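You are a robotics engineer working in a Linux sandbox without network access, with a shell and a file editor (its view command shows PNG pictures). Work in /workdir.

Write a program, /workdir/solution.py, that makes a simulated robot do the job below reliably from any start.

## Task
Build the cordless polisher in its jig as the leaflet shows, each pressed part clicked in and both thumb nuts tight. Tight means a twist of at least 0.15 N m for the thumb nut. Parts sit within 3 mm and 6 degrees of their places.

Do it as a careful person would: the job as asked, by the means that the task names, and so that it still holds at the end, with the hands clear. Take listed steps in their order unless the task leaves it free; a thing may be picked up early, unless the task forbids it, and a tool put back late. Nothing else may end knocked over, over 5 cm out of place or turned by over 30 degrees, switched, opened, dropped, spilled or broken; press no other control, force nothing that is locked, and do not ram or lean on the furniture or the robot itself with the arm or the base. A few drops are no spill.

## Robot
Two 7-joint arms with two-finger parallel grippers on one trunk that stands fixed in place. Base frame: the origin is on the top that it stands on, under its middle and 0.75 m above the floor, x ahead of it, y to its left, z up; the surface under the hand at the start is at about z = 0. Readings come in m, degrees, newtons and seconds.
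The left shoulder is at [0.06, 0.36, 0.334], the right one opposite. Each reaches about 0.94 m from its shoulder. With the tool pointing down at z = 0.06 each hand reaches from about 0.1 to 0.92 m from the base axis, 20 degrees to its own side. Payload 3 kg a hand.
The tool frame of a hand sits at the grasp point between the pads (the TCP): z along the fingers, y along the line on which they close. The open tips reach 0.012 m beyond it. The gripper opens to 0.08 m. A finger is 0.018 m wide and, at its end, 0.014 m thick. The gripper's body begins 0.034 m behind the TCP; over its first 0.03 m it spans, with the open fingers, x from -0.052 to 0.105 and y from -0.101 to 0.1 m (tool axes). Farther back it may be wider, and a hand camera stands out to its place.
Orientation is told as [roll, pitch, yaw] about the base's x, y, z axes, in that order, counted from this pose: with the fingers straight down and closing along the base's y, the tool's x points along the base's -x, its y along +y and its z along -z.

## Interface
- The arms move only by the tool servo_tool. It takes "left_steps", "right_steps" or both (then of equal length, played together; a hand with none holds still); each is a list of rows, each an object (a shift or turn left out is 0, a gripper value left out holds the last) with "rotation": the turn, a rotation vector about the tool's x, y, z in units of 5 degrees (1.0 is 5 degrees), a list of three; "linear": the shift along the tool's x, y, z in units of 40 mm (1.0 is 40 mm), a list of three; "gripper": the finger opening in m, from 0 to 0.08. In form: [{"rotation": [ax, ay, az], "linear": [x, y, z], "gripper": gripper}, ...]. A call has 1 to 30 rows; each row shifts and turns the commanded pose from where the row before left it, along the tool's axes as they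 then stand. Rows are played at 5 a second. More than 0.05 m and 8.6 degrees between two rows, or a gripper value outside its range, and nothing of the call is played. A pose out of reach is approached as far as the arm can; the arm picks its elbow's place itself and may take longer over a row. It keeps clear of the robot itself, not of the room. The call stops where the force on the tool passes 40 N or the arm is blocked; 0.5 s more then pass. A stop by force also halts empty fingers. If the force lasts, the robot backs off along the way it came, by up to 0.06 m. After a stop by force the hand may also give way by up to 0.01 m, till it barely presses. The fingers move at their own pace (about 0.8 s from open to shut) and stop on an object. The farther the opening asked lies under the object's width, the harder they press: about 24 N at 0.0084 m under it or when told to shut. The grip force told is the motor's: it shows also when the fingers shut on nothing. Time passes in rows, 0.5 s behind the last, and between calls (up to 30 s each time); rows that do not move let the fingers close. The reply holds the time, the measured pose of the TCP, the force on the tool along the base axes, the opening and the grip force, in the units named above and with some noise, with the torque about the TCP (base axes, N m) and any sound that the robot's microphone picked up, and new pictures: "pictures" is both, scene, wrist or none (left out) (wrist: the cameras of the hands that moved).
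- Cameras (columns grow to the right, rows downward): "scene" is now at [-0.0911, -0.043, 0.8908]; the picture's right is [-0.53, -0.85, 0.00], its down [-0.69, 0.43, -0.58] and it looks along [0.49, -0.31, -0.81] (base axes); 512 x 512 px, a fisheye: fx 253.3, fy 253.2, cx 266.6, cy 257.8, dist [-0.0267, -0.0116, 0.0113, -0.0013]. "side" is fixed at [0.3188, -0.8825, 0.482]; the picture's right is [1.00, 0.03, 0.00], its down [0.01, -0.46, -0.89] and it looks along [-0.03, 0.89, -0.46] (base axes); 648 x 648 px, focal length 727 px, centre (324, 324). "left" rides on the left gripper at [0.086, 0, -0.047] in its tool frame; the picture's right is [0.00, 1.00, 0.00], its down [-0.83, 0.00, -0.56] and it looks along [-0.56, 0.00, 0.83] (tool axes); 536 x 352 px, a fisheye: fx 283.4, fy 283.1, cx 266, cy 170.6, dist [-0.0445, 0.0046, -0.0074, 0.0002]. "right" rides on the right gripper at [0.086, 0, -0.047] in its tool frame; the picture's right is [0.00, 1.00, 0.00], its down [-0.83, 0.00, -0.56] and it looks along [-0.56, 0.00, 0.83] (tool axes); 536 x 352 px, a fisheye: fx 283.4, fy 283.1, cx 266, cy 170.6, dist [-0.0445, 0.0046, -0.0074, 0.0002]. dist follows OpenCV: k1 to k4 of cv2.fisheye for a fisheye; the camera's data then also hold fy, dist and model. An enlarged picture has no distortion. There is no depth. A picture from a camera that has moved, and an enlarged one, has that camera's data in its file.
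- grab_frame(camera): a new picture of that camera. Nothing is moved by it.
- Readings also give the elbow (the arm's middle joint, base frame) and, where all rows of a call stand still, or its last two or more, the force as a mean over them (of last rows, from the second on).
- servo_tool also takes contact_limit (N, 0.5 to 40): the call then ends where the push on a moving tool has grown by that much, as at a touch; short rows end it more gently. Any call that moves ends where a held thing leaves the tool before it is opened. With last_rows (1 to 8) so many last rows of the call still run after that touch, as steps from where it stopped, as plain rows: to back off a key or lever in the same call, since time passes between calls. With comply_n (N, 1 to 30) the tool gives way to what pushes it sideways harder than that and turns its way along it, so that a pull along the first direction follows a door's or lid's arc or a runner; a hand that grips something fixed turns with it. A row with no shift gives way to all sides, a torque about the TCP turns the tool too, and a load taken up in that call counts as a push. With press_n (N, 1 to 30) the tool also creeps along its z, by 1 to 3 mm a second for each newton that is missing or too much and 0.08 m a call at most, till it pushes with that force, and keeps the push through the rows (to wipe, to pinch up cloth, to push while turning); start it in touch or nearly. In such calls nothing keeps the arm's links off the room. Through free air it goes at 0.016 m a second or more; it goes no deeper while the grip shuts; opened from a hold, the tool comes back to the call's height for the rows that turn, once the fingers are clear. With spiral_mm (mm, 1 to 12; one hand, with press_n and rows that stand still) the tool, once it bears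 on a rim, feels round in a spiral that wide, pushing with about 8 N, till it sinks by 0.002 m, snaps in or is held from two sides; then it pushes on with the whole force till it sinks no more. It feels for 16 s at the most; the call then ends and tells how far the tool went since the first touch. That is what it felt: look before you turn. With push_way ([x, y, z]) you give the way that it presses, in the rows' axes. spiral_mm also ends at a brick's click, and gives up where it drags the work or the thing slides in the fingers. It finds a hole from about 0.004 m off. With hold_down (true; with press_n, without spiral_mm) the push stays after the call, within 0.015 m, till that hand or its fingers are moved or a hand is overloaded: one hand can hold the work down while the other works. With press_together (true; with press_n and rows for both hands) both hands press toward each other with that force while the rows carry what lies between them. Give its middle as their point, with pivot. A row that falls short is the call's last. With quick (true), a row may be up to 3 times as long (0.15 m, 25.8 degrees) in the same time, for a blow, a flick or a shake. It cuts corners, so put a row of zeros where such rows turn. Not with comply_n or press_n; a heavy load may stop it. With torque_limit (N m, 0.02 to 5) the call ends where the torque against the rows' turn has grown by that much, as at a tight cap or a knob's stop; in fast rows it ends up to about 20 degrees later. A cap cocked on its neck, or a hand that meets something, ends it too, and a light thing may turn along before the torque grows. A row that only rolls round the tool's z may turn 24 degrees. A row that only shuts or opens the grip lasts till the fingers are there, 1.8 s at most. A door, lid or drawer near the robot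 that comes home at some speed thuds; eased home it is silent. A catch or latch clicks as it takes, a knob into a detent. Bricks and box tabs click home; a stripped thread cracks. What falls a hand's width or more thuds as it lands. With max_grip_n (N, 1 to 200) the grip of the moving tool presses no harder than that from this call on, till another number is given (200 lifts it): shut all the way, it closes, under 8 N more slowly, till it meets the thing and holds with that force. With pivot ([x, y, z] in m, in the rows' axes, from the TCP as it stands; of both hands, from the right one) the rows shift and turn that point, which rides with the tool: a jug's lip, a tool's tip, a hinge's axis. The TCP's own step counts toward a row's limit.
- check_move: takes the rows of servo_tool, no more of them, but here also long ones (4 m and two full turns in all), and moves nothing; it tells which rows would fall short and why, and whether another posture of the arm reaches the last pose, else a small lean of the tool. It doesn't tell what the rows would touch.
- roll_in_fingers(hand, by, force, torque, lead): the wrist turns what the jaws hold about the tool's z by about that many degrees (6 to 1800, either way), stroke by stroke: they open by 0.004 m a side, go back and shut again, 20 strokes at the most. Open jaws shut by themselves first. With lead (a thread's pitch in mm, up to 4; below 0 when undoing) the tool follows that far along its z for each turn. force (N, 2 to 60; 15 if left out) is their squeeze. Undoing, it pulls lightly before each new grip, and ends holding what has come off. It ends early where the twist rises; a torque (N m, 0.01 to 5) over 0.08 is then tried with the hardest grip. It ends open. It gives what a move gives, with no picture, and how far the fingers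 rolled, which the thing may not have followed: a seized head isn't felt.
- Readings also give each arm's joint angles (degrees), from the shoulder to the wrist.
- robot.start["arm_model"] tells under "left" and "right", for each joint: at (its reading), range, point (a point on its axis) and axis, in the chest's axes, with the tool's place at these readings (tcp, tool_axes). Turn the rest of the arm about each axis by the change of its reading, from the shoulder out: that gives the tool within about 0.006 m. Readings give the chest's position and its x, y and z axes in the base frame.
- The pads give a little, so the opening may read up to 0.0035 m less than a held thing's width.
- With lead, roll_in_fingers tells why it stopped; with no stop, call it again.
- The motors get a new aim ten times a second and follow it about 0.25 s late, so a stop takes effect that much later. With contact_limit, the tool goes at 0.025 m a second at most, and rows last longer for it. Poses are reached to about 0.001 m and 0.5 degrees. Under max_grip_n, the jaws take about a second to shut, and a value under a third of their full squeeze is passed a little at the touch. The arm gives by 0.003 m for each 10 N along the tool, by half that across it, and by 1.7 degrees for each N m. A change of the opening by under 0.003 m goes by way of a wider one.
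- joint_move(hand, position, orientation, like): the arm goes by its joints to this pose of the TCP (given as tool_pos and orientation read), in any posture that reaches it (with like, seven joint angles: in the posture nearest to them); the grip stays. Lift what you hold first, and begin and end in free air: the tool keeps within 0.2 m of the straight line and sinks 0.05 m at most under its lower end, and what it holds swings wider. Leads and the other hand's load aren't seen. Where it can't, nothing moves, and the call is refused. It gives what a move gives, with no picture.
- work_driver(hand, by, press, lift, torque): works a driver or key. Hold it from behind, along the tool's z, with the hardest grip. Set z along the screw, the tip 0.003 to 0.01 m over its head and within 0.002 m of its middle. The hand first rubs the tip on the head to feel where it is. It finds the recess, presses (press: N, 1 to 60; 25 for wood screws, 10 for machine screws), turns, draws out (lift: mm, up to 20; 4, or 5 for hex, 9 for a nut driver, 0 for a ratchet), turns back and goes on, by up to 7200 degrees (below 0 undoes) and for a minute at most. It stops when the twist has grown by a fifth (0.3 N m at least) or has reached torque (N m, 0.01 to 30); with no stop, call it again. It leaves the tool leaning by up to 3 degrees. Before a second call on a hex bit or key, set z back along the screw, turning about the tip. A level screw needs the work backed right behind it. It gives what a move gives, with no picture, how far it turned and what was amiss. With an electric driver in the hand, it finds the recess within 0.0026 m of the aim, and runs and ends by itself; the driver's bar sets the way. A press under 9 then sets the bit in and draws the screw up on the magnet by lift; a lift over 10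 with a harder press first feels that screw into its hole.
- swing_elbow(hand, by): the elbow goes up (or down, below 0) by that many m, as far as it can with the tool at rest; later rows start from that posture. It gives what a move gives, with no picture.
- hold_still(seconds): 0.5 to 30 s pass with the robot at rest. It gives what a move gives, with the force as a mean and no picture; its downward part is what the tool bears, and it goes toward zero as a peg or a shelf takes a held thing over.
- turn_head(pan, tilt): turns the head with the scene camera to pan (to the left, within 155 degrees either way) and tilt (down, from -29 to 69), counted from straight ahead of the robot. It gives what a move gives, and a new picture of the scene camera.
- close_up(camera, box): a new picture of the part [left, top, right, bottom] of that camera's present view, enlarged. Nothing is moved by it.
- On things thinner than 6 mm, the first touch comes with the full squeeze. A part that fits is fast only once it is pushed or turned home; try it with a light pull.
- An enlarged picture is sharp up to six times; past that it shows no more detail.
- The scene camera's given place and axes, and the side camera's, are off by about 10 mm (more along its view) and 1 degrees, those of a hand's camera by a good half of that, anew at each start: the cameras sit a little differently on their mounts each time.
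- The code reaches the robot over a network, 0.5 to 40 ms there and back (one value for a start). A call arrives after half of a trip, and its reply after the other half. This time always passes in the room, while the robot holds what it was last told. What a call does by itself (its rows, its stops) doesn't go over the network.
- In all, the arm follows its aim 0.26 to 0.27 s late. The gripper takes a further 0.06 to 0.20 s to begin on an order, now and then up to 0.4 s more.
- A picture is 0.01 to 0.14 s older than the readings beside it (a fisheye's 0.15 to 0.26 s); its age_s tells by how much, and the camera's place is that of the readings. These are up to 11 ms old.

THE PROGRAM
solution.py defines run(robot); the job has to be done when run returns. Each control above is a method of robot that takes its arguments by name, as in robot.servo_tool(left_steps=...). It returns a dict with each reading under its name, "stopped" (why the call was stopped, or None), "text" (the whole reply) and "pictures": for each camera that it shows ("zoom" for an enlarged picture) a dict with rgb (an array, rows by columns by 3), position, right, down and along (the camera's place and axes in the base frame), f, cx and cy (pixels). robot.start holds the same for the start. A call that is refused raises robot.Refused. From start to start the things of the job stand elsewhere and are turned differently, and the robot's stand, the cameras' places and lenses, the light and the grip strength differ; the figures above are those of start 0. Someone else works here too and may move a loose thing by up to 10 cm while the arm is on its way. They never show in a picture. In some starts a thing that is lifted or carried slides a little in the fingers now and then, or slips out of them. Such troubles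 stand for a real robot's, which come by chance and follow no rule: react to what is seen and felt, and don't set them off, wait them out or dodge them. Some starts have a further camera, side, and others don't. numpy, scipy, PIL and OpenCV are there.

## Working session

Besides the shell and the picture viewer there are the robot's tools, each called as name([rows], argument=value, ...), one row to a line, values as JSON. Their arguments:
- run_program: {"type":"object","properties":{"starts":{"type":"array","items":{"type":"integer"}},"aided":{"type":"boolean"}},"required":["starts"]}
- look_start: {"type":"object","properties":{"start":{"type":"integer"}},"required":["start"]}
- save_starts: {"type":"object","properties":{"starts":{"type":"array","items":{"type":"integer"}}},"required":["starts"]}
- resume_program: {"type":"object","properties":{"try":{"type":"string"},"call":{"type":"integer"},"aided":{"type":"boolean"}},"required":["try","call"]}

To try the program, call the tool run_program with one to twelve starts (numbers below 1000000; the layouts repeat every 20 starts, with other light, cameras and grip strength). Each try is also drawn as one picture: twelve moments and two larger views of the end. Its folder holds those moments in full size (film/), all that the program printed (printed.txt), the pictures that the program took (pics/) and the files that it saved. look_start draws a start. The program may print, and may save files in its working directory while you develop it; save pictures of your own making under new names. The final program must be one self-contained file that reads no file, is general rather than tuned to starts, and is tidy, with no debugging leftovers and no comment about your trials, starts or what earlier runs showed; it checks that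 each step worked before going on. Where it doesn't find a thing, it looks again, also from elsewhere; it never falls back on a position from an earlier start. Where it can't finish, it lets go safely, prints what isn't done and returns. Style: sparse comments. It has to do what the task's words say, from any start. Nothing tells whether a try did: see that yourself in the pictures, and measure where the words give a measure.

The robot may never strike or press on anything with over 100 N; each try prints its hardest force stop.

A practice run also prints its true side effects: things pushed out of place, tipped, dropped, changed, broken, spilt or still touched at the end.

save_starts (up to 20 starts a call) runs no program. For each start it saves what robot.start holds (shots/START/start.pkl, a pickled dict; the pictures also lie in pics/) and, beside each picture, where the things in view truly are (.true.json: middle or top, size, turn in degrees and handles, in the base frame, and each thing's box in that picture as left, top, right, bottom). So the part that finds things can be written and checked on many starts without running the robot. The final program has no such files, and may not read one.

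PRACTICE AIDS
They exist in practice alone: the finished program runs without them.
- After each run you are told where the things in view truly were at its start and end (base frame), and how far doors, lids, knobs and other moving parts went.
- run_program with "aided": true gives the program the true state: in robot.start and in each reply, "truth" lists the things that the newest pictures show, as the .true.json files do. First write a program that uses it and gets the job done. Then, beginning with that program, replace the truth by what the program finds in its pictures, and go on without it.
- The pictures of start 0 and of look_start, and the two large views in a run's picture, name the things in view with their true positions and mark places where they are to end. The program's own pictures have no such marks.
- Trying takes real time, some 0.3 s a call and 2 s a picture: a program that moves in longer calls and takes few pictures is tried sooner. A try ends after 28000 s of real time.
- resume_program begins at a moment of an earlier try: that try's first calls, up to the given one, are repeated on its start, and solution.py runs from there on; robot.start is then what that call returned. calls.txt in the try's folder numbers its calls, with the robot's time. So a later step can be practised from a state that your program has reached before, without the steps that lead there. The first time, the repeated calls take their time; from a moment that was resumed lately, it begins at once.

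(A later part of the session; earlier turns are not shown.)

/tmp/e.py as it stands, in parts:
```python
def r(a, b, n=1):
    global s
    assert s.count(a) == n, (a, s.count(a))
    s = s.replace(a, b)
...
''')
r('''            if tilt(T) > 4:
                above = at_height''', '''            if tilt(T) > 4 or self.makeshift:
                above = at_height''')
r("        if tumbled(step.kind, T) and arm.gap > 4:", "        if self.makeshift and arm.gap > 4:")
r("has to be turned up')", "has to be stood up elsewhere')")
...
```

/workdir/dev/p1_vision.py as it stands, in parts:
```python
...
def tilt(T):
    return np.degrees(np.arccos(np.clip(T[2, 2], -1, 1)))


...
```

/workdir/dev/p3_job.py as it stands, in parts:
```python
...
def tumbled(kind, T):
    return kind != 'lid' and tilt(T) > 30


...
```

```bash
cd /workdir/dev; sed -n 1,620p p3_job.py
```

```text
# ---------------------------------------------------------------- the job

@dataclass
class Cap:
    """A part that, pushed on in the fingers, would lever the one under it loose. It is let slide down and then tapped."""
    depth: float      # how far onto its pin it is let go
    brim: float       # radius at which its underside can press that pin home again
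    aside: float      # how far off its axis the hand taps it


@dataclass(eq=False)
class Step:
    """Heights are those of the part's underside above the mat, except `tip`, which counts from that underside."""
    name: str
    kind: str
    u: float          # place along the housing
    seat: float
    entry: float      # where it would stand on the rim of its seat, or on its pin
    width: float      # between the fingers
    tip: float        # fingertips when it is held
    clicks: bool = False
    pin: Shape = None
    cap: Cap = None
    turns: tuple = (0, 180)   # hand's yaw against the housing when it is put in
    offset: float = 0.0       # grip along the part
    leans: tuple = (0, -8, -16)

    @property
    def height(self):
        return SHAPES[self.kind].height


STEPS = [
    Step('ball bearing', 'bearing', SPINDLE_U, 4, 10, 26, 6, turns=(90, 270)),
    Step('geared spindle', 'spindle', SPINDLE_U, 4.3, 15, 8, 34, True),
    Step('spindle bush', 'bush', SPINDLE_U, 20.3, 62.3, 18, 3, pin=SPINDLE_PIN),
    Step('motor', 'motor', POCKETS['motor'][0], 4, 11, 28, 7, turns=(0,), offset=-11, leans=(-16, -8)),
    Step('switch', 'switch', POCKETS['switch'][0], 4, 11, 24, 11, True),
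    Step('speed control', 'speed', POCKETS['speed'][0], 4, 11, 36, 12, True),
    Step('battery pack', 'battery', POCKETS['battery'][0], 4, 11, 38, 11),
    Step('top shell', 'lid', 0, RIM_Z, 41, 56, 9, leans=(0,)),
    Step('first thumb nut', 'nut', STUD_US[0], LID_Z, 47, 19.5, 3, pin=STUD_PIN, leans=(0,)),
    Step('second thumb nut', 'nut', STUD_US[1], LID_Z, 47, 19.5, 3, pin=STUD_PIN, leans=(0,)),
    Step('power button', 'button', POCKETS['switch'][0], 38.2, 47, 17, 3, True, STEM_PIN, Cap(2.6, 5.8, 0)),
    Step('speed wheel', 'wheel', POCKETS['speed'][0], 38.7, 47, 16, 3, True, STEM_PIN, Cap(2.6, 5.6, 0)),
    Step('balance ring', 'ring', SPINDLE_U, LID_Z, 62.3, 32, 3, pin=SPINDLE_PIN),
    Step('backing plate', 'plate', SPINDLE_U, 50, 62.3, 50, 8, True, SPINDLE_PIN, Cap(1.9, 7.6, 15)),
    Step('polishing pad', 'pad', SPINDLE_U, 71, 77, 56, 8, True, PLATE_PIN, Cap(0.3, 0, 15)),
]
JIG = np.vstack([HOUSING.lines[:, :3], fill(264, 46, FLOOR_Z, step=5)] + [circle(3, 47, u) for u in STUD_US]
                + [fill(164, 10, 12, step=4) + [0, v, 0] for v in (-34, 34)]
                + [fill(11, 34, 12, u, 4) for u in (-143.5, 143.5)])
HOVER, MAT_EDGE, UNCLICKED = 85.0, 112.0, 1.4
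POSSIBLE, LIKELY, CLEAR, SURE = 0.5, 0.58, 0.72, 0.85  # merits of a sighting


def bulk(kind):
    """Points on the upper side of a part."""
    shape = SHAPES[kind]
    points = np.vstack([shape.face, *shape.solids] + [rim[::3, :3] for rim in shape.rims])
    return np.vstack([points, fill(274, 56, 24, step=5)]) if kind == 'lid' else points


def aligned(kind, T, like):
    """The same pose of a part, counted with the heading nearest to that of `like`."""
    period = SHAPES[kind].period
    return flat(T[:3, 3], heading(like) + (wrap(heading(T) - heading(like), period) if period else 0))


def alike(kind, a, b):
    return np.linalg.norm((a - b)[:3, 3]) < 4 and abs(wrap(heading(aligned(kind, a, b)) - heading(b))) < 5


def near(a, b):
    return np.hypot(*(a - b)[:2, 3]) < 12


def tumbled(kind, T):
    return kind != 'lid' and tilt(T) > 30


def askew(kind, pitch):
    """How far from upright a part is when it is pitched by this angle."""
    return abs(wrap(pitch, 180 if SHAPES[kind].reversible else 360))


def levelled(step, T):
    """The upright pose that has the gripped stretch of a leaning part in the same place."""
    waist = (step.tip + 3) * UP
    return flat(apply(T, waist) - waist, heading(T))


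class Missed(Trouble):
    pass


class Lost(Trouble):
    pass


class Job:
    def __init__(self, robot):
        self.link = Link(robot)
        self.arms = [Arm(self.link, hand) for hand in ('left', 'right')]
        self.arm = self.housing = None
        self.sightings = {kind: [] for kind in SHAPES}
        self.homes = {}       # where the parts lay at first
        self.fixtures = []
        self.done = []
        self.held = None      # pose of the part in the hand
        self.lost = None      # where the part in work is to be looked for
        self.stuck = None     # a step whose part could not be pressed home
        self.failed = []      # grasps that came to nothing
        self.loose = set()    # steps whose part stays loose under the one on top of it
        self.undoings = 0
        self.setbacks = 0

    @property
    def mat(self):
        return self.housing[2, 3]

    def seat(self, step):
        return self.housing @ flat([step.u, 0, step.seat])

    # -------------------------------------------------------- getting about

    def use(self, arm):
        if arm is not self.arm:
            if self.arm:
                self.arm.withdraw(320)
                self.arm.park()
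            self.arm = arm
            arm.come(330)
        elif abs(arm.reading('joint angles')[[2, 4]]).max() > 25 and self.held is None:
            arm.withdraw(200)

    def arms_for(self, place):
        return sorted(self.arms, key=lambda arm: -np.linalg.norm(place[:2] - arm.foot) - 150 * (arm is self.arm))

    def safe_height(self, *goals):
        tallest = max([62] + [step.seat + step.height for step in self.done])
        below = [hang(T) for T in (self.arm.tool, *goals)] + ([] if self.held is None else [np.linalg.norm(self.held[:3, 3])])
        return (6 if self.housing is None else self.mat) + tallest + 12 + max(below)

    def way_to(self, goal):
        z, here = self.safe_height(goal), self.arm.tool
        way = [at_height(here, z)] * int(here[2, 3] < z - 3) + [at_height(goal, z)] * int(goal[2, 3] < z - 3)
        return way + [goal]

    def obstacles(self, but=None):
        points = [apply(self.housing, JIG)] + [apply(holder, circle(12, 10)) for holder in self.fixtures]
        points += [apply(self.seat(step), bulk(step.kind)) for step in self.done]
        points += [apply(T, bulk(kind)) for kind in SHAPES for T in self.wanted(kind) if but is None or not near(T, but)]
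        return np.vstack(points)

    def outreach(self, tool):
        """How far the hand's body stands out beyond the housing's axis, away from the robot."""
        body = apply(tool, [[105, 0, -40], [0, 101, -40], [0, -101, -40]])[:, 0].max()
        return max(body, apply(tool, [0, 0, -200])[0] + 30) - self.housing[0, 3]

    def beyond(self, edge):
        """Stands in for whatever is on the bench past the mat."""
        return apply(self.housing, fill(1200, 120, 95, step=12) - [0, (edge + 60) * np.sign(self.housing[1, 0]), 0])

    def carry(self, step, goal):
        """Takes the held part to a pose of the hand, clear of all things but no higher than need be."""
        arm, load = self.arm, apply(self.held, np.vstack([bulk(step.kind), np.zeros(3)]))
        points = np.vstack([self.obstacles(), self.beyond(max(MAT_EDGE, self.outreach(arm.tool) + 10))])

        def lowest(T):
            about, heights = around(T, points), self.mat + 14 + max(hang(T), hang(T, load)) + np.arange(0, 190, 3)
            return heights[bisect(heights[:-1], 9, key=lambda z: room_for(at_height(T, z), arm.gap + 1, about, load))]

        def route(v):
            ends = [arm.tool, at_height(goal, arm.tool[2, 3])]
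            across = self.housing[:3, 1]
            lane = [moved(T, across * (v - across @ (T - self.housing)[:3, 3])) for T in ends if v is not None]
            path = arm.path(lane + ends[1:], 20)
            heights = [lowest(T) for T in path]
            heights[-1] = max(heights[-1], goal[2, 3])
            return [at_height(T, max(heights[max(i - 1, 0):i + 2])) for i, T in enumerate(path)] + [goal]

        def exposure(way):
            places = np.array([T[:3, 3] for T in [arm.tool] + way])
            return np.linalg.norm(np.diff(places, axis=0), axis=1) @ (places[1:, 2] - self.mat - load[:, 2].max()) ** 2

        def passable(way):
            return all(arm.reaches([moved(T, [-6, 0, 0]) for T in way[first:-1:2]] + [goal]) for first in (1, 2))
        direct = route(None)
        lanes = [] if step.kind == 'lid' or self.setbacks > 1 else [route(v) for v in range(-80, 81, 20)]
        way = next(way for way in sorted(lanes + [direct], key=exposure) if way is direct or passable(way))
        log('   carry', np.array([T[2, 3] - self.mat - load[:, 2].max() for T in way]).round().astype(int).tolist(), 'x', np.array([T[0, 3] for T in way])[[0, len(way) // 2, -1]].round(), '%.2f' % (exposure(way) / exposure(direct)))  #DEV
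        arm.rise(way[0][2, 3], gently=15)
        arm.move(*way[1:], step=24, rest=1)

    # -------------------------------------------------------- finding things

    def begin(self):
        for arm in self.arms:
            arm.rise(420)
        self.arms[1].park()
        guess = self.first_glance()
        for arm in self.arms:
            self.use(arm)
            self.measure_housing(guess if self.housing is None else self.housing)
            for u in (70, 190, 300):
                for kind, merit, T in self.survey(u, 0, [kind for kind in SHAPES if not self.sure_of(kind)]):
                    self.remember(kind, merit, T)
        self.homes = {kind: self.wanted(kind) for kind in SHAPES}
        self.fixtures = self.wanted('spindle')  # its holder
        for kind, known in self.sightings.items():
            del known[len(self.homes[kind]):]

    def first_glance(self):
        for pan, tilt in ((0, 67), (-30, 60), (30, 60), (0, 50)):
            guess = spot_housing(View(self.link('turn_head', pan=pan, tilt=tilt)['pictures']['scene']))
            if guess is not None:
                return guess
        raise Trouble('the lower shell was not found')

    def visit(self, way):
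        """Follows a way with the open hand, if the arm can."""
        if not self.arm.reaches(way):
            return False
        try:
            self.arm.move(*way, opening=80, rest=2)
        except Trouble as trouble:
            log('TROUBLE visit', trouble)  #DEV
            self.arm.withdraw(200)
            return False
        return True

    def view_of(self, target, radius, yaw, lean=0):
        """Takes the hand's camera to face a place. Gives its picture, or None if the arm does not get there."""
        axes = hand_pose(target, yaw, lean)[:3, :3]
        goal = pose(target - axes @ (CAMERA_AT + 185 * CAMERA_AXES[:, 2]), axes)
        if self.housing is not None:
            goal[0, 3] = max(goal[0, 3], self.housing[0, 3] - 80) - max(0, self.outreach(goal) - MAT_EDGE - 45)
        inward = np.r_[self.arm.foot - target[:2], 0] / np.linalg.norm(self.arm.foot - target[:2])
        if any(self.visit(self.way_to(moved(goal, pull * inward))) for pull in (0, 45, 90)):
            return self.arm.look(target, radius)

    def measure_housing(self, guess):
        arm, views, poses = self.arm, [], []
        stations = [(60, -90, 0), (65, 0, -20), (-60, 0, 15), (-60, 90, 0)]
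        for u, turn, lean in stations + [(0, turn + 20, lean) for _, turn, lean in stations]:
            line = self.arm.outward(guess)
            tag('cal')  #DEV
            view = self.view_of(apply(line, [u, 0, 12]), 78, heading(line) + turn * arm.side, lean)
            T, support = find_housing(view, guess) if view else (None, 0)
            if support < 0.4:
                continue
            log('cal view', desc(T), round(support, 2))  #DEV
            views.append((view, support))
            poses.append(T)
            guess = T
            if len(views) >= 4:
                arm.mount, housing, supports = calibrate([v for v, _ in views], poses, None if self.housing is None else self.mat)
                log('CAL', arm.hand, arm.mount, desc(housing), np.array(supports))  #DEV
                kept = [together / alone for together, (_, alone) in zip(supports, views)]
                if min(kept) > 0.8:
                    break
                del views[np.argmin(kept)], poses[np.argmin(kept)]
        else:
            raise Trouble(f'the {arm.hand} camera could not measure the lower shell')
        views = [view for view, _ in views]
        if self.housing is None:
            arm.mount, housing, _ = calibrate(views, poses, self.feel_mat(housing))
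            log('CAL', arm.hand, arm.mount, desc(housing), np.array(_))  #DEV
        self.housing = housing
        beside = np.vstack([fill(200, 6, 0, step=4) + [0, v, 0] for v in (-50, 50)])
        arm.white = np.median(np.vstack([view.colours(apply(housing, beside)) for view in views]), 0)

    def feel_mat(self, housing):
        """The mat's height, from a touch on a stud."""
        arm, top = self.arm, apply(housing, [STUD_US[0], 0, STUD_Z + TIP])
        arm.move(*self.way_to(hand_pose(top + 8 * UP, heading(arm.outward(housing)))), step=25, opening=0)
        touched = arm.descend(top[2] - 4, 4, 1)
        off = arm.tool[2, 3] - top[2]
        log('   floor', touched, '%.2f' % (housing[2, 3] + off), arm.reading('force'))  #DEV
        arm.rise(self.safe_height())
        arm.grip(80)
        return housing[2, 3] + off * (touched and abs(off) < 3)

    def measure_studs(self):
        """Sets the housing's pose by its two studs."""
        found = []
        for u in STUD_US:
            foot = self.housing @ flat([u, 0, 0])
            goal = hand_pose(foot[:3, 3] + (45 + HOVER) * UP, heading(self.arm.outward(self.housing)))
            self.arm.move(*self.way_to(goal), rest=2)
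            found.append(self.find_pin(STUD_PIN, foot, 42))
        if all(T is not None for T in found):
            first, second = (T[:3, 3] for T in found)
            way = (first - second) / np.linalg.norm(first - second)
            self.housing = flat((first + second - sum(STUD_US) * way) / 2, np.degrees(np.arctan2(way[1], way[0])))
            log('   studs', desc(self.housing), '%.1f' % np.linalg.norm(first - second))  #DEV

    def find_pin(self, shape, foot, height):
        tag('pin', height, foot)  #DEV
        T, support = fit([self.arm.look(foot[:3, 3] + height * UP, 25)], shape, foot, [2, 2, 0, 0, 0, 0])
        log('   pin', round(support, 2), (T - foot)[:2, 3], T[:2, 3])  #DEV
        return T if support > 0.55 else None

    def survey(self, u, v, kinds):
        """Looks out along the mat from a place given against the housing. Gives (kind, merit, pose) of what it sees."""
        line = self.arm.outward(self.housing)
        way = self.way_to(hand_pose(apply(line, [u, v, 185]), heading(line)))
        if not kinds or not self.visit(way):
            return []
        tag('survey')  #DEV
        view = self.arm.look_around()
        origin = view.camera[:3, 3]
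< truncated lines 316-372 >
...f merit > 0.45: log('     cand', round(merit, 2), desc(T), 'tilt %.1f' % tilt(T), 'doubt' * int(doubtful), 'taken' * self.taken(kind, merit, T))  #DEV
            known = self.taken(kind, merit, T) or any(near(T, other) for other in self.wanted(kind))
            return 0.0 if known else merit - 0.25 * doubtful, T
        expected = [moved(seat, rise * UP) for rise in np.arange(0, step.entry - step.seat + 2, 2)]
        found = find_in_space(views, kind, [np.r_[place[:2], self.mat + z] for z in levels], reach, expected)
        merit, T = best_of([(0.0, seat), *map(rated, found)])
        if merit < SURE and kind != 'lid':
            views += islice(stations, 1)
            log('     tumbled search')  #DEV
            for other in map(rated, find_tumbled(views, kind, target + 15 * UP, reach, self.mat)):
                if other[0] > merit + 0.03:
                    merit, T = other
                if other[0] > CLEAR:
                    break
        log('   hunt', place[:2].round(), reach, round(merit, 2), desc(T), 'tilt %.1f' % tilt(T), DEV.truth(step, T))  #DEV
        if abs(T[2, 3] - self.mat) < 1.5 and tilt(T) < 8:
            T = flat(np.r_[T[:2, 3], self.mat], heading(T))
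            T, _ = fit(views, shape, T, [2, 2, 0, 0, 0, 2 * bool(shape.period)])
        return merit, T if tilt(T) > 4 else flat(T[:3, 3], heading(T))

    def leads(self, step, last):
        """Places worth a close look, with their reach: where a part was last, what surveys show, the whole mat."""
        place = self.arm.tool[:3, 3] if last is None else last
        if last is not None:
            yield last, 55
        patches = [apply(self.housing, [u, v, 0]) for u in range(-400, 401, 100) for v in (-100, 0, 100)]
        tried, stations = [], list(product(self.arms, (-30, 70, 180, 300, 400), (0, 75, -50)))
        stations += [(None, patch, 0) for patch in patches]

        def remoteness(station):
            arm, u, v = station
            if arm is None:
                return np.linalg.norm(u - place) + (1000 if last is None else 100)
            middle = apply(arm.outward(self.housing), [u + 50, 2 * v * arm.side, 0])
            return np.linalg.norm(middle - place) + 100 * (arm is not self.arm)
        while stations:
            arm, u, v = stations.pop(min(range(len(stations)), key=lambda i: remoteness(stations[i])))
            if arm is None:
                yield u, 55
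                continue
            self.use(arm)
            for kind, merit, T in self.survey(u, v * arm.side, [step.kind])[:2]:
                if merit > 0.45 and not self.taken(kind, merit, T) and not any(near(T, other) for other in tried):
                    tried.append(T)
                    yield T[:3, 3], 20

    def search(self, step):
        last, self.lost, best = self.lost, None, (0.0, None)
        for place, reach in self.leads(step, last):
            found = self.hunt(step, place, reach)
            middle = apply(found[1], step.height / 2 * UP)
            doubtful = found[0] < CLEAR and reach > 20 or spacing(middle, place) > reach and tilt(found[1]) > 4
            if found[0] > 0.4 and doubtful:
                found = self.hunt(step, middle, 20)
            best = best_of([best, found])
            if best[0] > CLEAR:
                break
        if best[0] < LIKELY:
            raise Lost(f'the {step.name} was not found')
        self.remember(step.kind, 1.0, best[1])

    def locate(self, step):
        if self.lost is not None or not self.sightings[step.kind]:
            self.search(step)
        return min(self.wanted(step.kind), key=lambda T: np.linalg.norm((T - self.seat(step))[:2, 3]))

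    def look_at(self, step, T):
        radius = min(np.hypot(*bulk(step.kind)[:, :2].T).max(), 60)
        return self.arm.look(T[:3, 3] + step.height / 2 * UP, radius + step.height / 3 + 12)

    def inspect(self, step, T):
        """A close look at a loose part. Gives its pose, or None if it is not where it was seen before."""
        tag('inspect', step.kind, T)  #DEV
        found = find(self.look_at(step, T), step.kind, T[:3, 3], 8, T)
        log('   inspect', [(round(float(m), 2), desc(T), DEV.truth(step, T)) for m, T in found[:1]], np.array([m for m, T in found[1:3]]))  #DEV
        found = [seen for merit, seen in found if merit > max(POSSIBLE, found[0][0] - 0.1) and alike(step.kind, seen, T)]
        return aligned(step.kind, found[0], T) if found else None

    # -------------------------------------------------------- picking up

    def placing_turn(self, step):
        arm, along = self.arm, heading(self.housing)
        if step.kind == 'nut':
            return self.stroke_start(step) - along
        return min(step.turns, key=lambda turn: abs(arm.side * arm.unwound(along + turn) - 120))

    def grasp(self, step, T, yaw, lean, lift=0):
        height = step.tip + lift + TIP * np.cos(np.radians(lean)) + 9 * abs(np.sin(np.radians(lean)))
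        return hand_pose(apply(levelled(step, T), [step.offset, 0, height]), yaw, lean)

    def upright_grasps(self, step, T):
        """Ways to take a part that stands or leans, as (cost, hand's pose, width, whether the hold is a poor one)."""
        shape = SHAPES[step.kind]
        yaws = heading(T) + self.placing_turn(step) + np.arange(0, 360, shape.period) if shape.period else np.arange(0, 360, 15)
        lifts = [0] + [lift for lift in (2, 4, 6) if step.tip + lift < min(step.height, shape.face[0, 2]) - 2.4]
        for yaw, lean, lift in product(yaws, step.leans, lifts):
            tool = self.grasp(step, T, yaw, lean, lift)
            cant = abs(tool[:3, 1] @ T[:3, 2])
            yield abs(lean - step.leans[0]) / 4 + 25 * cant + (lift and 10 + lift), tool, step.width + 12 * cant, lift or tilt(T) > 4

    def tumbled_grasps(self, step, T):
        """Ways to take a tumbled part so that leaning the hand turns it up again."""
        shape = SHAPES[step.kind]
        core, body = shape.solids[0], apply(T, np.vstack(shape.solids))
        floor = np.clip(body[:, 2].min(), self.mat - 6, self.mat)
        stretches = [(core, 0, 0)]
        if step.kind == 'spindle':
            stretches += [(core, -7, 1), (core, 10, 2), (GEAR, 0, 25), (shape.solids[2], -7, 25)]
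        for (core, along, worse), yaw in product(stretches, range(0, 360, 5 if shape.period or abs(T[2, 2]) < 0.7 else 15)):
            waist = apply(T, (core.min(0) + core.max(0)) / 2 + along * UP)
            top = body[:, 2].max() if shape.period else waist[2] + abs(T[2, 2]) * np.ptp(core[:, 2]) / 2
            forward, side = rot('z', yaw).T[:2]
            across = abs(side @ T[:3, :3])
            cant = np.sqrt(max(0, 1 - across[:2].max() ** 2)) if shape.period else across[2]
            extent = (apply(T, core) if step.kind == 'spindle' else body) @ side
            if cant > 0.4 or np.ptp(extent) > 72:
                continue
            middle = waist + side * ((extent.max() + extent.min()) / 2 - waist @ side)
            pitch = np.degrees(np.arctan2(T[:3, 2] @ forward, T[2, 2]))
            for lean, lift in product((-30, -25, -20, -10, 0, 15, 30, 40), (0, 3, 6, 12)):
                tool = hand_pose(middle, yaw, lean)
                tool[2, 3] = max(waist[2] + 3, floor + 1.5 + hang(tool)) + lift
                tips = apply(tool, [[-9, 0, TIP], [9, 0, TIP]])[:, 2].min()
                if step.kind == 'spindle' and core is not GEAR and abs(apply(np.linalg.inv(tool) @ T, GEAR)[:, 0]).min() < 10:
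                    continue
                if tips < top - 3.5 and apply(np.linalg.inv(tool), body)[:, 2].min() > -30:
                    left = askew(step.kind, pitch + np.arange(-20, 61) - lean).min()
                    shallow = max(0, tips - waist[2] + 5)
                    cost = max(left, 5) / 3 + abs(lean) / 12 + 25 * cant + lift / 4 + shallow / 2 + worse
                    yield cost, tool, np.ptp(extent), True

    def plan(self, step, T):
        """The best grasp that is free and in reach, as (hand's pose, opening, whether the hold is a poor one), or None."""
        arm, points, options = self.arm, self.obstacles(T), []
        grasps = self.tumbled_grasps if tumbled(step.kind, T) else self.upright_grasps
        for (cost, tool, width, poor), spare in product(grasps(step, T), (14, 8)):
            twist = arm.twist(tool)
            room = room_for(tool, width + spare, around(tool, points)) if -105 < twist < 195 else 0
            if room > 0.8:
                cost += max(0, 7 - room, 14 - 4 * room) + abs(twist - 50) / 50 + (14 - spare) / 3
                cost += max(0, self.outreach(tool) - MAT_EDGE) / 20
                cost += 12 * sum(near(tool, other) and abs(tool - other)[:3, :3].max() < 0.3 for other in self.failed)
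                options.append((cost, tool, width + spare, poor))
        tried, barely = set(), None
        for _, tool, opening, poor in sorted(options, key=lambda option: option[0]):
            way, stance = self.way_to(moved(tool, HOVER * UP)) + [tool], tuple(np.round(arm.angles(tool) / [14, 4, 90]))
            if stance not in tried and arm.reaches(way):
                log('   plan', arm.angles(tool)[:2], tool[:3, 3], poor, round(opening, 1), 'tried', len(tried), 'room %.1f' % room_for(tool, opening, points))  #DEV
                if arm.reaches(way + [moved(tool, shift) for shift in ([-3, 3, -1.5], [-3, -3, -1.5])]):
                    return tool, opening, poor
                barely = barely or (tool, opening, poor)
            tried.add(stance)
        return barely

    def approach(self, step):
        """Brings the open fingers over the part. Gives the part's pose, the grasp and whether that is a poor one."""
        for first in (True, False):
            T = self.locate(step)
            self.lost = T[:3, 3]
            self.forget(T)
            for arm in self.arms_for(T[:3, 3]):
                self.use(arm)
                choice = self.plan(step, T)
                if choice:
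                    break
            if not choice:
                raise Lost(f'no way was found to take the {step.name}')
            tool, opening, poor = choice
            self.failed.append(tool)
            arm.move(*self.way_to(moved(tool, HOVER * UP)), opening=opening, rest=2)
            seen = T if tilt(T) > 4 else self.inspect(step, T)
            if seen is not None or not first:
                break
        seen = T if seen is None else seen
        tool = seen @ np.linalg.inv(T) @ tool
        above = moved(tool, (min(step.height - step.tip, 14) + 4) * UP)
        if tilt(T) > 4:
            above = at_height(tool, apply(T, bulk(step.kind))[:, 2].max() + hang(tool) + 5)
        above = moved(above, 15 * bool(self.setbacks) * UP)
        arm.move(above, step=25)
        arm.settle(above, within=0.6)
        return seen, tool, poor

    def pick(self, step):
        T, tool, poor = self.approach(step)
        arm = self.arm
        if arm.descend(tool[2, 3], 5, 4) and arm.tool[2, 3] > tool[2, 3] + 2:
            raise Trouble(f'the fingers met something on their way to the {step.name}')
        arm.grip(0)
        self.link.events -= {'left the tool', 'snap'}
        if arm.gap > 4:
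            self.failed.clear()
        log('   grip', (arm.tool - tool)[:3, 3], 'gap %.1f' % arm.gap, arm.reading('gripper_force'))  #DEV
        if tumbled(step.kind, T) and arm.gap > 4:
            self.held = np.linalg.inv(arm.tool) @ T
            raise Trouble(f'the {step.name} has to be turned up')
        if not arm.holds(step.width):
            raise Trouble(f'the fingers did not close on the {step.name}')
        upright = flat(levelled(step, T)[:3, 3], arm.angles(arm.tool)[0] - self.placing_turn(step))
        self.held, self.lost = np.linalg.inv(arm.tool) @ upright, None
        self.held[1, 3] = 0
        if not self.setbacks:
            self.homes[step.kind].insert(0, T)
        if poor and self.setbacks < 7:
            raise Trouble(f'the {step.name} has to be set down and taken afresh')

    def home_for(self, step):
        """The hand's pose that puts the held part on a place which it or another part has left."""
        points, radius = self.obstacles(), min(np.hypot(*bulk(step.kind)[:, :2].T).max(), 30)
        for home in sum(self.homes.values(), self.homes[step.kind]):
            choice = spacing(points, home[:3, 3]).min() > radius + 2 and self.plan(step, home)
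            if choice:
                return moved(choice[0], home[:3, 3] - (choice[0] @ self.held)[:3, 3])

    def righting_leans(self, step, load):
        """Ways to let go of a tumbled part, as (cost, lean, best twist, height). Failing all, it is laid ready for another try."""
        now, present = askew(step.kind, tilt(self.arm.tool @ self.held)), 5 * round(self.arm.angles(self.arm.tool)[1] / 5)
        easy, most, fall = (26, 41, 1) if step.kind == 'spindle' else (15, max(now - 55, 30), 16)
        for lean in range(-30, 71, 5):
            tool = hand_pose([0, 0, 0], 0, lean)
            left, drop = askew(step.kind, tilt(tool @ self.held)), max(0, hang(tool) + 1.5 - hang(tool, load))
            z = self.mat + hang(tool, load) + drop
            if left < most and drop < fall:
                yield max(left - max(now - 90, easy), 0) / 2.5 + left / 15 + drop / 2 + abs(lean) / 30, lean, 170 if lean > 10 else 50, z
            elif lean == present:
                yield 25, lean, 30 if self.held[0, 2] > 0 else 180, z

    def drag(self, step, tool):
        """The hand's level shift that draws a leaning spindle upright while its foot stays on the mat."""
        T = tool @ self.held
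        if step.kind != 'spindle' or tilt(T) > 45:
            return np.zeros(3)
        return -T[:3, 2] * [1, 1, 0] * (np.linalg.inv(self.held)[2, 3] + 6)

    def righting_pose(self, step):
        """The hand's pose that puts a tumbled part on a free spot of the mat, as upright as the hand can lean it."""
        arm, load = self.arm, apply(self.held, bulk(step.kind))
        points = np.vstack([self.obstacles(), self.beyond(MAT_EDGE)])
        low, high = np.sort([T[:3, 3] for T in sum(self.homes.values(), [])], 0)[[1, -2]]
        spots = lattice((low + high) / 2, (high - low) / 2 * [1, 1, 0], 14)
        space = np.array([spacing(points, spot).min() for spot in spots]) - np.ptp(load, axis=0).max() / 2
        costs = spacing(spots, arm.tool[:3, 3]) / 100 + np.maximum(0, 35 - space) / 5 + self.setbacks * np.random.random(len(spots))
        options = [(cost + costs[i] + abs(twist - best) / 50, spots[i], z, arm.side * (arm.bearing(spots[i]) + twist), lean)
                   for (cost, lean, best, z), i, twist in
                   product(self.righting_leans(step, load), np.flatnonzero(space > 4), range(-90, 191, 20))]
        refused = set()
        for _, spot, z, yaw, lean in sorted(options, key=lambda option: option[0]):
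            goal, stance = hand_pose(np.r_[spot[:2], z], yaw, lean), (*np.round(spot[:2] / 60), round(yaw / 30), lean // 15)
            end = moved(goal, self.drag(step, goal))
```

```bash
cd /workdir/dev; python - <<'E'
s=open('/tmp/e.py').read()
a=s.index("r('''            if tilt(T) > 4:")
b=s.index('r("        if tumbled(step.kind, T) and arm.gap')
s=s[:a]+"""r('''        if tilt(T) > 4:
            above = at_height''', '''        if tilt(T) > 4 or self.makeshift:
            above = at_height''')
"""+s[b:]
open('/tmp/e.py','w').write(s)
E
python /tmp/e.py && echo applied; sed -n 1,20p p1_vision.py; sed -n 620,860p p3_job.py
```

```text
applied
"""Builds the cordless polisher. Lengths are in mm and angles in degrees, in the base frame."""
import time
from bisect import bisect
from dataclasses import dataclass
from itertools import islice, permutations, product

import cv2
import numpy as np
from scipy.spatial.transform import Rotation as Rot

UP = np.array([0.0, 0.0, 1.0])
DOWN = np.diag([-1.0, 1.0, -1.0])
TIP = 12.2
CAMERA_AT = np.array([86.0, 0.0, -47.0])
CAMERA_AXES = np.array([[0, 1, 0], [-0.8262, 0, -0.5633], [-0.5633, 0, 0.8262]]).T


# ---------------------------------------------------------------- geometry

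def rot(axes, angles):
        refused = set()
        for _, spot, z, yaw, lean in sorted(options, key=lambda option: option[0]):
            goal, stance = hand_pose(np.r_[spot[:2], z], yaw, lean), (*np.round(spot[:2] / 60), round(yaw / 30), lean // 15)
            end = moved(goal, self.drag(step, goal))
            if len(step.turns) == 1 and not -50 < arm.twist(hand_pose(spot, heading(goal @ self.held))) < 140:
                continue
            if stance not in refused and all(room_for(T, arm.gap + 12, around(T, points), load) > 3 for T in (goal, end)):
                if arm.reaches(self.way_to(goal) + [moved(T, [-5, 0, -3]) for T in (goal, end)]):
                    log('   righting', goal[:3, 3], arm.angles(goal)[:2], 'left %.0f' % tilt(goal @ self.held), 'drop %.0f' % (z - self.mat - hang(goal, load)), 'refused', len(refused))  #DEV
                    return goal
                refused.add(stance)

    def set_down(self, step):
        arm = self.arm
        if step.kind == 'spindle' and not self.makeshift:
            self.held = self.spindle_hold()
        righting = step.kind == 'spindle' or self.makeshift
        goal = None if righting else self.home_for(step)
        goal = self.righting_pose(step) if goal is None else goal
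        if goal is None:
            return
        self.carry(step, moved(goal, 20 * UP))
        arm.settle(moved(goal, 20 * UP), within=0.3 + righting)
        arm.descend(max(goal[2, 3] - 8, self.mat + hang(goal) + 1), 4, 3)
        log('   set down', (arm.tool - goal)[:3, 3], arm.reading('force'))  #DEV
        if np.linalg.norm(self.drag(step, goal)) > 4:
            arm.sweep(self.drag(step, goal))
            log('   swept', (arm.tool - goal)[:3, 3], self.drag(step, goal), arm.gap)  #DEV

    # -------------------------------------------------------- putting in

    def spindle_hold(self):
        tag('hold', 'spindle', self.held)  #DEV
        held, merit = find_held_spindle(self.arm.look_between_fingers())
        log('   spindle hold', round(merit, 2), held[:3, 3], '%.0f' % np.degrees(np.arctan2(-held[0, 2], -held[2, 2])), DEV.truth(STEPS[1], self.arm.tool @ held))  #DEV
        return held if merit > 0.45 else self.held

    def check_hold(self, step, trust=0.5):
        """Makes sure that the part is still between the fingers, and follows it if it has slid."""
        if not self.arm.holds(step.width):
            raise Trouble(f'the {step.name} is no longer held properly')
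        if step.kind == 'spindle':
            held = self.spindle_hold()
            if tilt(DOWN @ held[:3, :3]) > 9:
                raise Trouble(f'the {step.name} has turned in the fingers')
            if trust == 1 or abs(held - self.held)[2, 3] > 4:
                self.held = pose(held[:3, 3], self.held[:3, :3])
            return
        tag('hold', step.kind, self.held)  #DEV
        view, shape = self.arm.look_between_fingers(), SHAPES[step.kind]

        def seen(drop, pitch, give):
            guess = view.tool @ pose([0, 0, drop], rot('y', pitch)) @ self.held
            T, support = fit([view], shape, guess, [2, 0.3, 2, 0, give, 0.5 * bool(shape.period)], axes=view.tool[:3, :3])
            return support * min(1, Match(view, shape, T, 0.5).seen / in_view), np.linalg.inv(view.tool) @ T
        in_view = Match(view, shape, view.tool @ self.held, 0.5).seen
        support, held = seen(0, 0, 0)
        log('   hold', round(support, 2), (held - self.held)[:3, 3], DEV.truth(step, view.tool @ self.held))  #DEV
        if support < 0.7:
            slid = max((seen(drop, pitch, 3) for drop in (0, 3, 6, 9) for pitch in (0, -12, 12)), key=lambda s: s[0])
            log('   hold alt', round(slid[0], 2), (slid[1] - self.held)[:3, 3], '%.1f' % tilt(slid[1] @ np.linalg.inv(self.held)))  #DEV
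            if slid[0] > support + 0.2:
                support, held = slid
        shift, pitch = (held - self.held)[:3, 3] * [1, 0, 1], tilt(held @ np.linalg.inv(self.held))
        if support > 0.75 and 2 < pitch < 9 and step.kind not in ('nut', 'lid') and not step.offset:
            self.held = pose(self.held[:3, 3] + shift, held[:3, :3])
        elif self.setbacks < 2 and (support < 0.45 or pitch > 4):
            raise Trouble(f'the {step.name} has turned in the fingers')
        elif support > 0.45 and np.linalg.norm(shift) > 1:
            self.held = moved(self.held, (shift[2] + 0.6 * shift[0]) * UP if shift[2] > 1.5 else trust * shift)

    def aim(self, step):
        """Looks where exactly the part has to go."""
        arm, seat = self.arm, self.seat(step)
        if step.kind == 'lid':
            self.measure_studs()
            return self.seat(step)
        over = self.grasp(step, seat, heading(seat) + self.placing_turn(step), 0)
        arm.move(*self.way_to(at_height(over, self.mat + step.entry + HOVER + step.tip)), rest=2,
                 opening=60 if self.held is None else None)
        if step.pin:
            T = self.find_pin(step.pin, at_height(seat, self.mat), step.entry - 5)
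            if T is not None and step.clicks:
                self.housing = moved(self.housing, (T - seat)[:3, 3] * [1, 1, 0])
            return seat if T is None else at_height(T, seat[2, 3])
        tag('seat', step.kind, self.housing)  #DEV
        T, support = fit([arm.look(seat[:3, 3], 55)], HOUSING, self.housing, [1, 1, 0, 0, 0, 0.1], (1.5, 1.2, 0.8, 0.5, 0.5))
        log('   housing', round(support, 2), desc(T))  #DEV
        if support > 0.22:
            self.housing = T
        return self.seat(step)

    def holding_at(self, step, seat, height, shift=(0, 0)):
        """The hand's pose with the held part at a height over the mat, in line with its seat."""
        return at_height(seat, self.mat) @ flat([*shift, height]) @ np.linalg.inv(self.held)

    def load_height(self):
        return (self.arm.tool @ self.held)[2, 3] - self.mat

    def lower(self, step, height, limit, pace=1.5):
        """Lowers the held part to a height, fingers permitting. True if it met something on the way."""
        height = max(height, RIM_Z + 0.8 - step.tip)
        return self.arm.descend(self.arm.tool[2, 3] + height - self.load_height(), limit, pace)

    def line_up(self, step, seat, shift):
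        """Brings the held part just over its seat."""
        above = self.holding_at(step, seat, step.entry + 4, shift)
        self.arm.rise(above[2, 3])
        self.arm.move(above, step=10)
        self.arm.settle(above, apply(self.held, [[u, 0, 0] for u in ((110, -124) if step.kind == 'lid' else (0,))]))

    def enter(self, step, seat):
        """Starts the held part into its pocket or onto its pin."""
        arm = self.arm

        def blocked(limit):
            met = self.lower(step, step.entry - 4, limit)
            log('   entry %.1f' % (self.load_height() - step.entry), limit, met, arm.reading('force'))  #DEV
            return met and self.load_height() > step.entry - 1.5
        # A part that is held off its middle would turn in the fingers if it were pushed or dragged round.
        for shift in ((0, 0), (-1, 0), (1, 0), (0, 0.9), (0, -0.9)) if step.offset else ((0, 0),):
            self.line_up(step, seat, shift)
            if not blocked(4) or not step.offset and not blocked(8):
                return
        if not step.offset:
            arm.feel_for_hole()
        if self.load_height() > step.entry - 1.8:
            raise Missed(f'the {step.name} did not go in')

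    def push_home(self, step):
        for tries_left in (2, 1, 0):
            self.lower(step, step.seat + 4, 6, 3)
            self.lower(step, step.seat - 2.5, 8)
            log('   seat %.1f' % (self.load_height() - step.seat), self.arm.reading('force'))  #DEV
            if self.load_height() < step.seat + 5 or step.clicks and 'snap' in self.link.events:
                break
            if not tries_left or step.offset:
                raise Missed(f'the {step.name} stuck on its way in')
            self.arm.feel_for_hole()
        if step.clicks and 'snap' not in self.link.events:
            self.lower(step, step.seat - 2.5, 16)
            log('   seat harder %.1f' % (self.load_height() - step.seat), self.arm.reading('force'))  #DEV

    def mendable(self, step):
        """Whether the part under a cap has popped loose while it can still be got at."""
        return step.cap and step.cap.brim and 'pop' in self.link.events and self.setbacks < 6

    def thread(self, step, seat):
        """Starts a cap onto its pin without bearing on it. Each miss tells where the pin is less likely to be."""
        arm = self.arm
        spots = lattice([0, 0, 0], [2, 2, 0], 0.25)
        odds = np.exp(-spacing(spots, np.zeros(3)) / 0.35)
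        for tries in range(9):
            if self.mendable(step):
                self.press_pin(step, seat)
            shift = max(spots, key=lambda spot: odds @ np.exp(-(spacing(spots, spot) / 0.5) ** 2))
            self.line_up(step, seat, shift[:2])
            arm.home_in(apply(seat, shift + (step.entry - step.seat + 1.1) * UP), self.held[:3, 3])
            stairs = round((step.cap.depth + 1.1) / 1.4)
            for _ in range(stairs):
                if arm.push < 2.5:
                    arm.stair(-(step.cap.depth + 1.1) / stairs * UP)
            met = arm.push >= 2.5
            tried = (np.linalg.inv(seat) @ arm.tool @ self.held)[:3, 3]
            log('   thread', step.kind, shift[:2], tried[:2], '%.1f' % (self.load_height() - step.entry), met, sorted(self.link.events))  #DEV
            if met or self.mendable(step) or self.link.noticed('snap'):
                odds *= np.interp(spacing(spots, tried), [0.2, 0.7 + 0.4 * met], [0.1, 1])
            elif step.cap.depth > 1 or spacing(tried, shift) < 0.45 + 0.1 * tries:
                return
        raise Missed(f'the {step.name} did not go on')

    def press_pin(self, step, seat):
        """Clicks the part that bears the pin home again, with the underside of the held cap."""
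        for way in (1, -1, 1):
            self.line_up(step, seat, way * step.cap.brim * self.arm.tool[:2, 1] @ seat[:2, :2])
            self.link.events -= {'pop', 'snap'}
            self.lower(step, step.entry - 4, 6)
            log('   press pin %.1f' % (self.load_height() - step.entry), sorted(self.link.events))  #DEV
            if self.link.noticed('snap') and 'pop' not in self.link.events:
                return
        self.link.events.add('pop')
        raise Trouble(f'the part under the {step.name} has come loose')

    def insert(self, step, seat, trust=0.5):
        """Puts the held part in as far as the fingers can take it."""
        self.carry(step, self.holding_at(step, seat, step.entry + 13))
        self.check_hold(step, trust)
        if step.cap:
            return self.thread(step, seat)
        self.enter(step, seat)
        if step.kind != 'nut':
            self.push_home(step)

    def release(self, step):
        self.held = None
        self.arm.grip(step.width + 9)
        self.arm.rise(self.mat + step.seat + step.height + TIP + 12, gently=10)

    def poise(self, top, opening=0, aside=0):
        """Brings the fingertips over a point. They close only when they are clear of the work."""
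        arm, along = self.arm, heading(self.housing)
        goal = hand_pose(top + 18 * UP, along + 90 * round((arm.angles(arm.tool)[0] - along) / 90)) @ flat([aside, 0, 0])
        way = [goal] if np.hypot(*(arm.tool - goal)[:2, 3]) < 12 + aside else self.way_to(goal)
        arm.rise(way[0][2, 3])
        arm.move(*way, step=25, opening=opening, rest=3)
        arm.settle(goal, within=0.6)

    def tap(self, step, seat):
        """Clicks a cap that lies loose on its pin, dipping a little deeper each time. True if it is home."""
        arm, top = self.arm, np.r_[seat[:2, 3], self.mat + step.seat + SHAPES[step.kind].face[0, 2] + TIP]
        self.poise(top, aside=step.cap.aside)
        self.link.noticed('snap')
        if not arm.descend(top[2] + 5, 4, 4):
            for height in (3.5, 2):
                arm.stair((top[2] + height - arm.tool[2, 3]) * UP)
        for rise in [1.3, -1.5] * 22:
            if 'snap' in self.link.events or self.mendable(step) or arm.push > 7:
                break
            arm.stair(rise * UP)
        proud, pressed = arm.tool[2, 3] - top[2], arm.push > 7
        log('   tap', step.kind, step.cap.aside, '%.1f' % proud, arm.reading('force'), sorted(self.link.events))  #DEV
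        arm.rise(top[2] + 14)
        return 'snap' in self.link.events or pressed and proud < 1.2

    def tamp(self, step, limits=(8, 14, 22, 8)):
        """Presses a part home with the fingertips. Gives how high it then stands over its seat."""
        arm, top = self.arm, apply(self.seat(step), [70 * (step.kind == 'lid'), 0, step.height + TIP])
        self.poise(top, 11 if step.kind in ('bush', 'ring') else 0)
        for limit in limits:
            arm.descend(top[2] - 3.5 - 0.3 * limit, limit)
            if step.kind == 'bearing' and arm.tool[2, 3] > top[2] + 2.5:  # cocked on the rim of its seat
                arm.feel_for_hole()
            proud = arm.tool[2, 3] - top[2]
            log('   tamp', step.kind, limit, '%.1f' % proud, arm.reading('force'))  #DEV
            if proud < 0.8:
                break
        arm.rise(top[2] + 12)
        return proud

    def looks_placed(self, step):
        arm, seat = self.arm, moved(self.seat(step), UNCLICKED * bool(step.cap) * UP)
```

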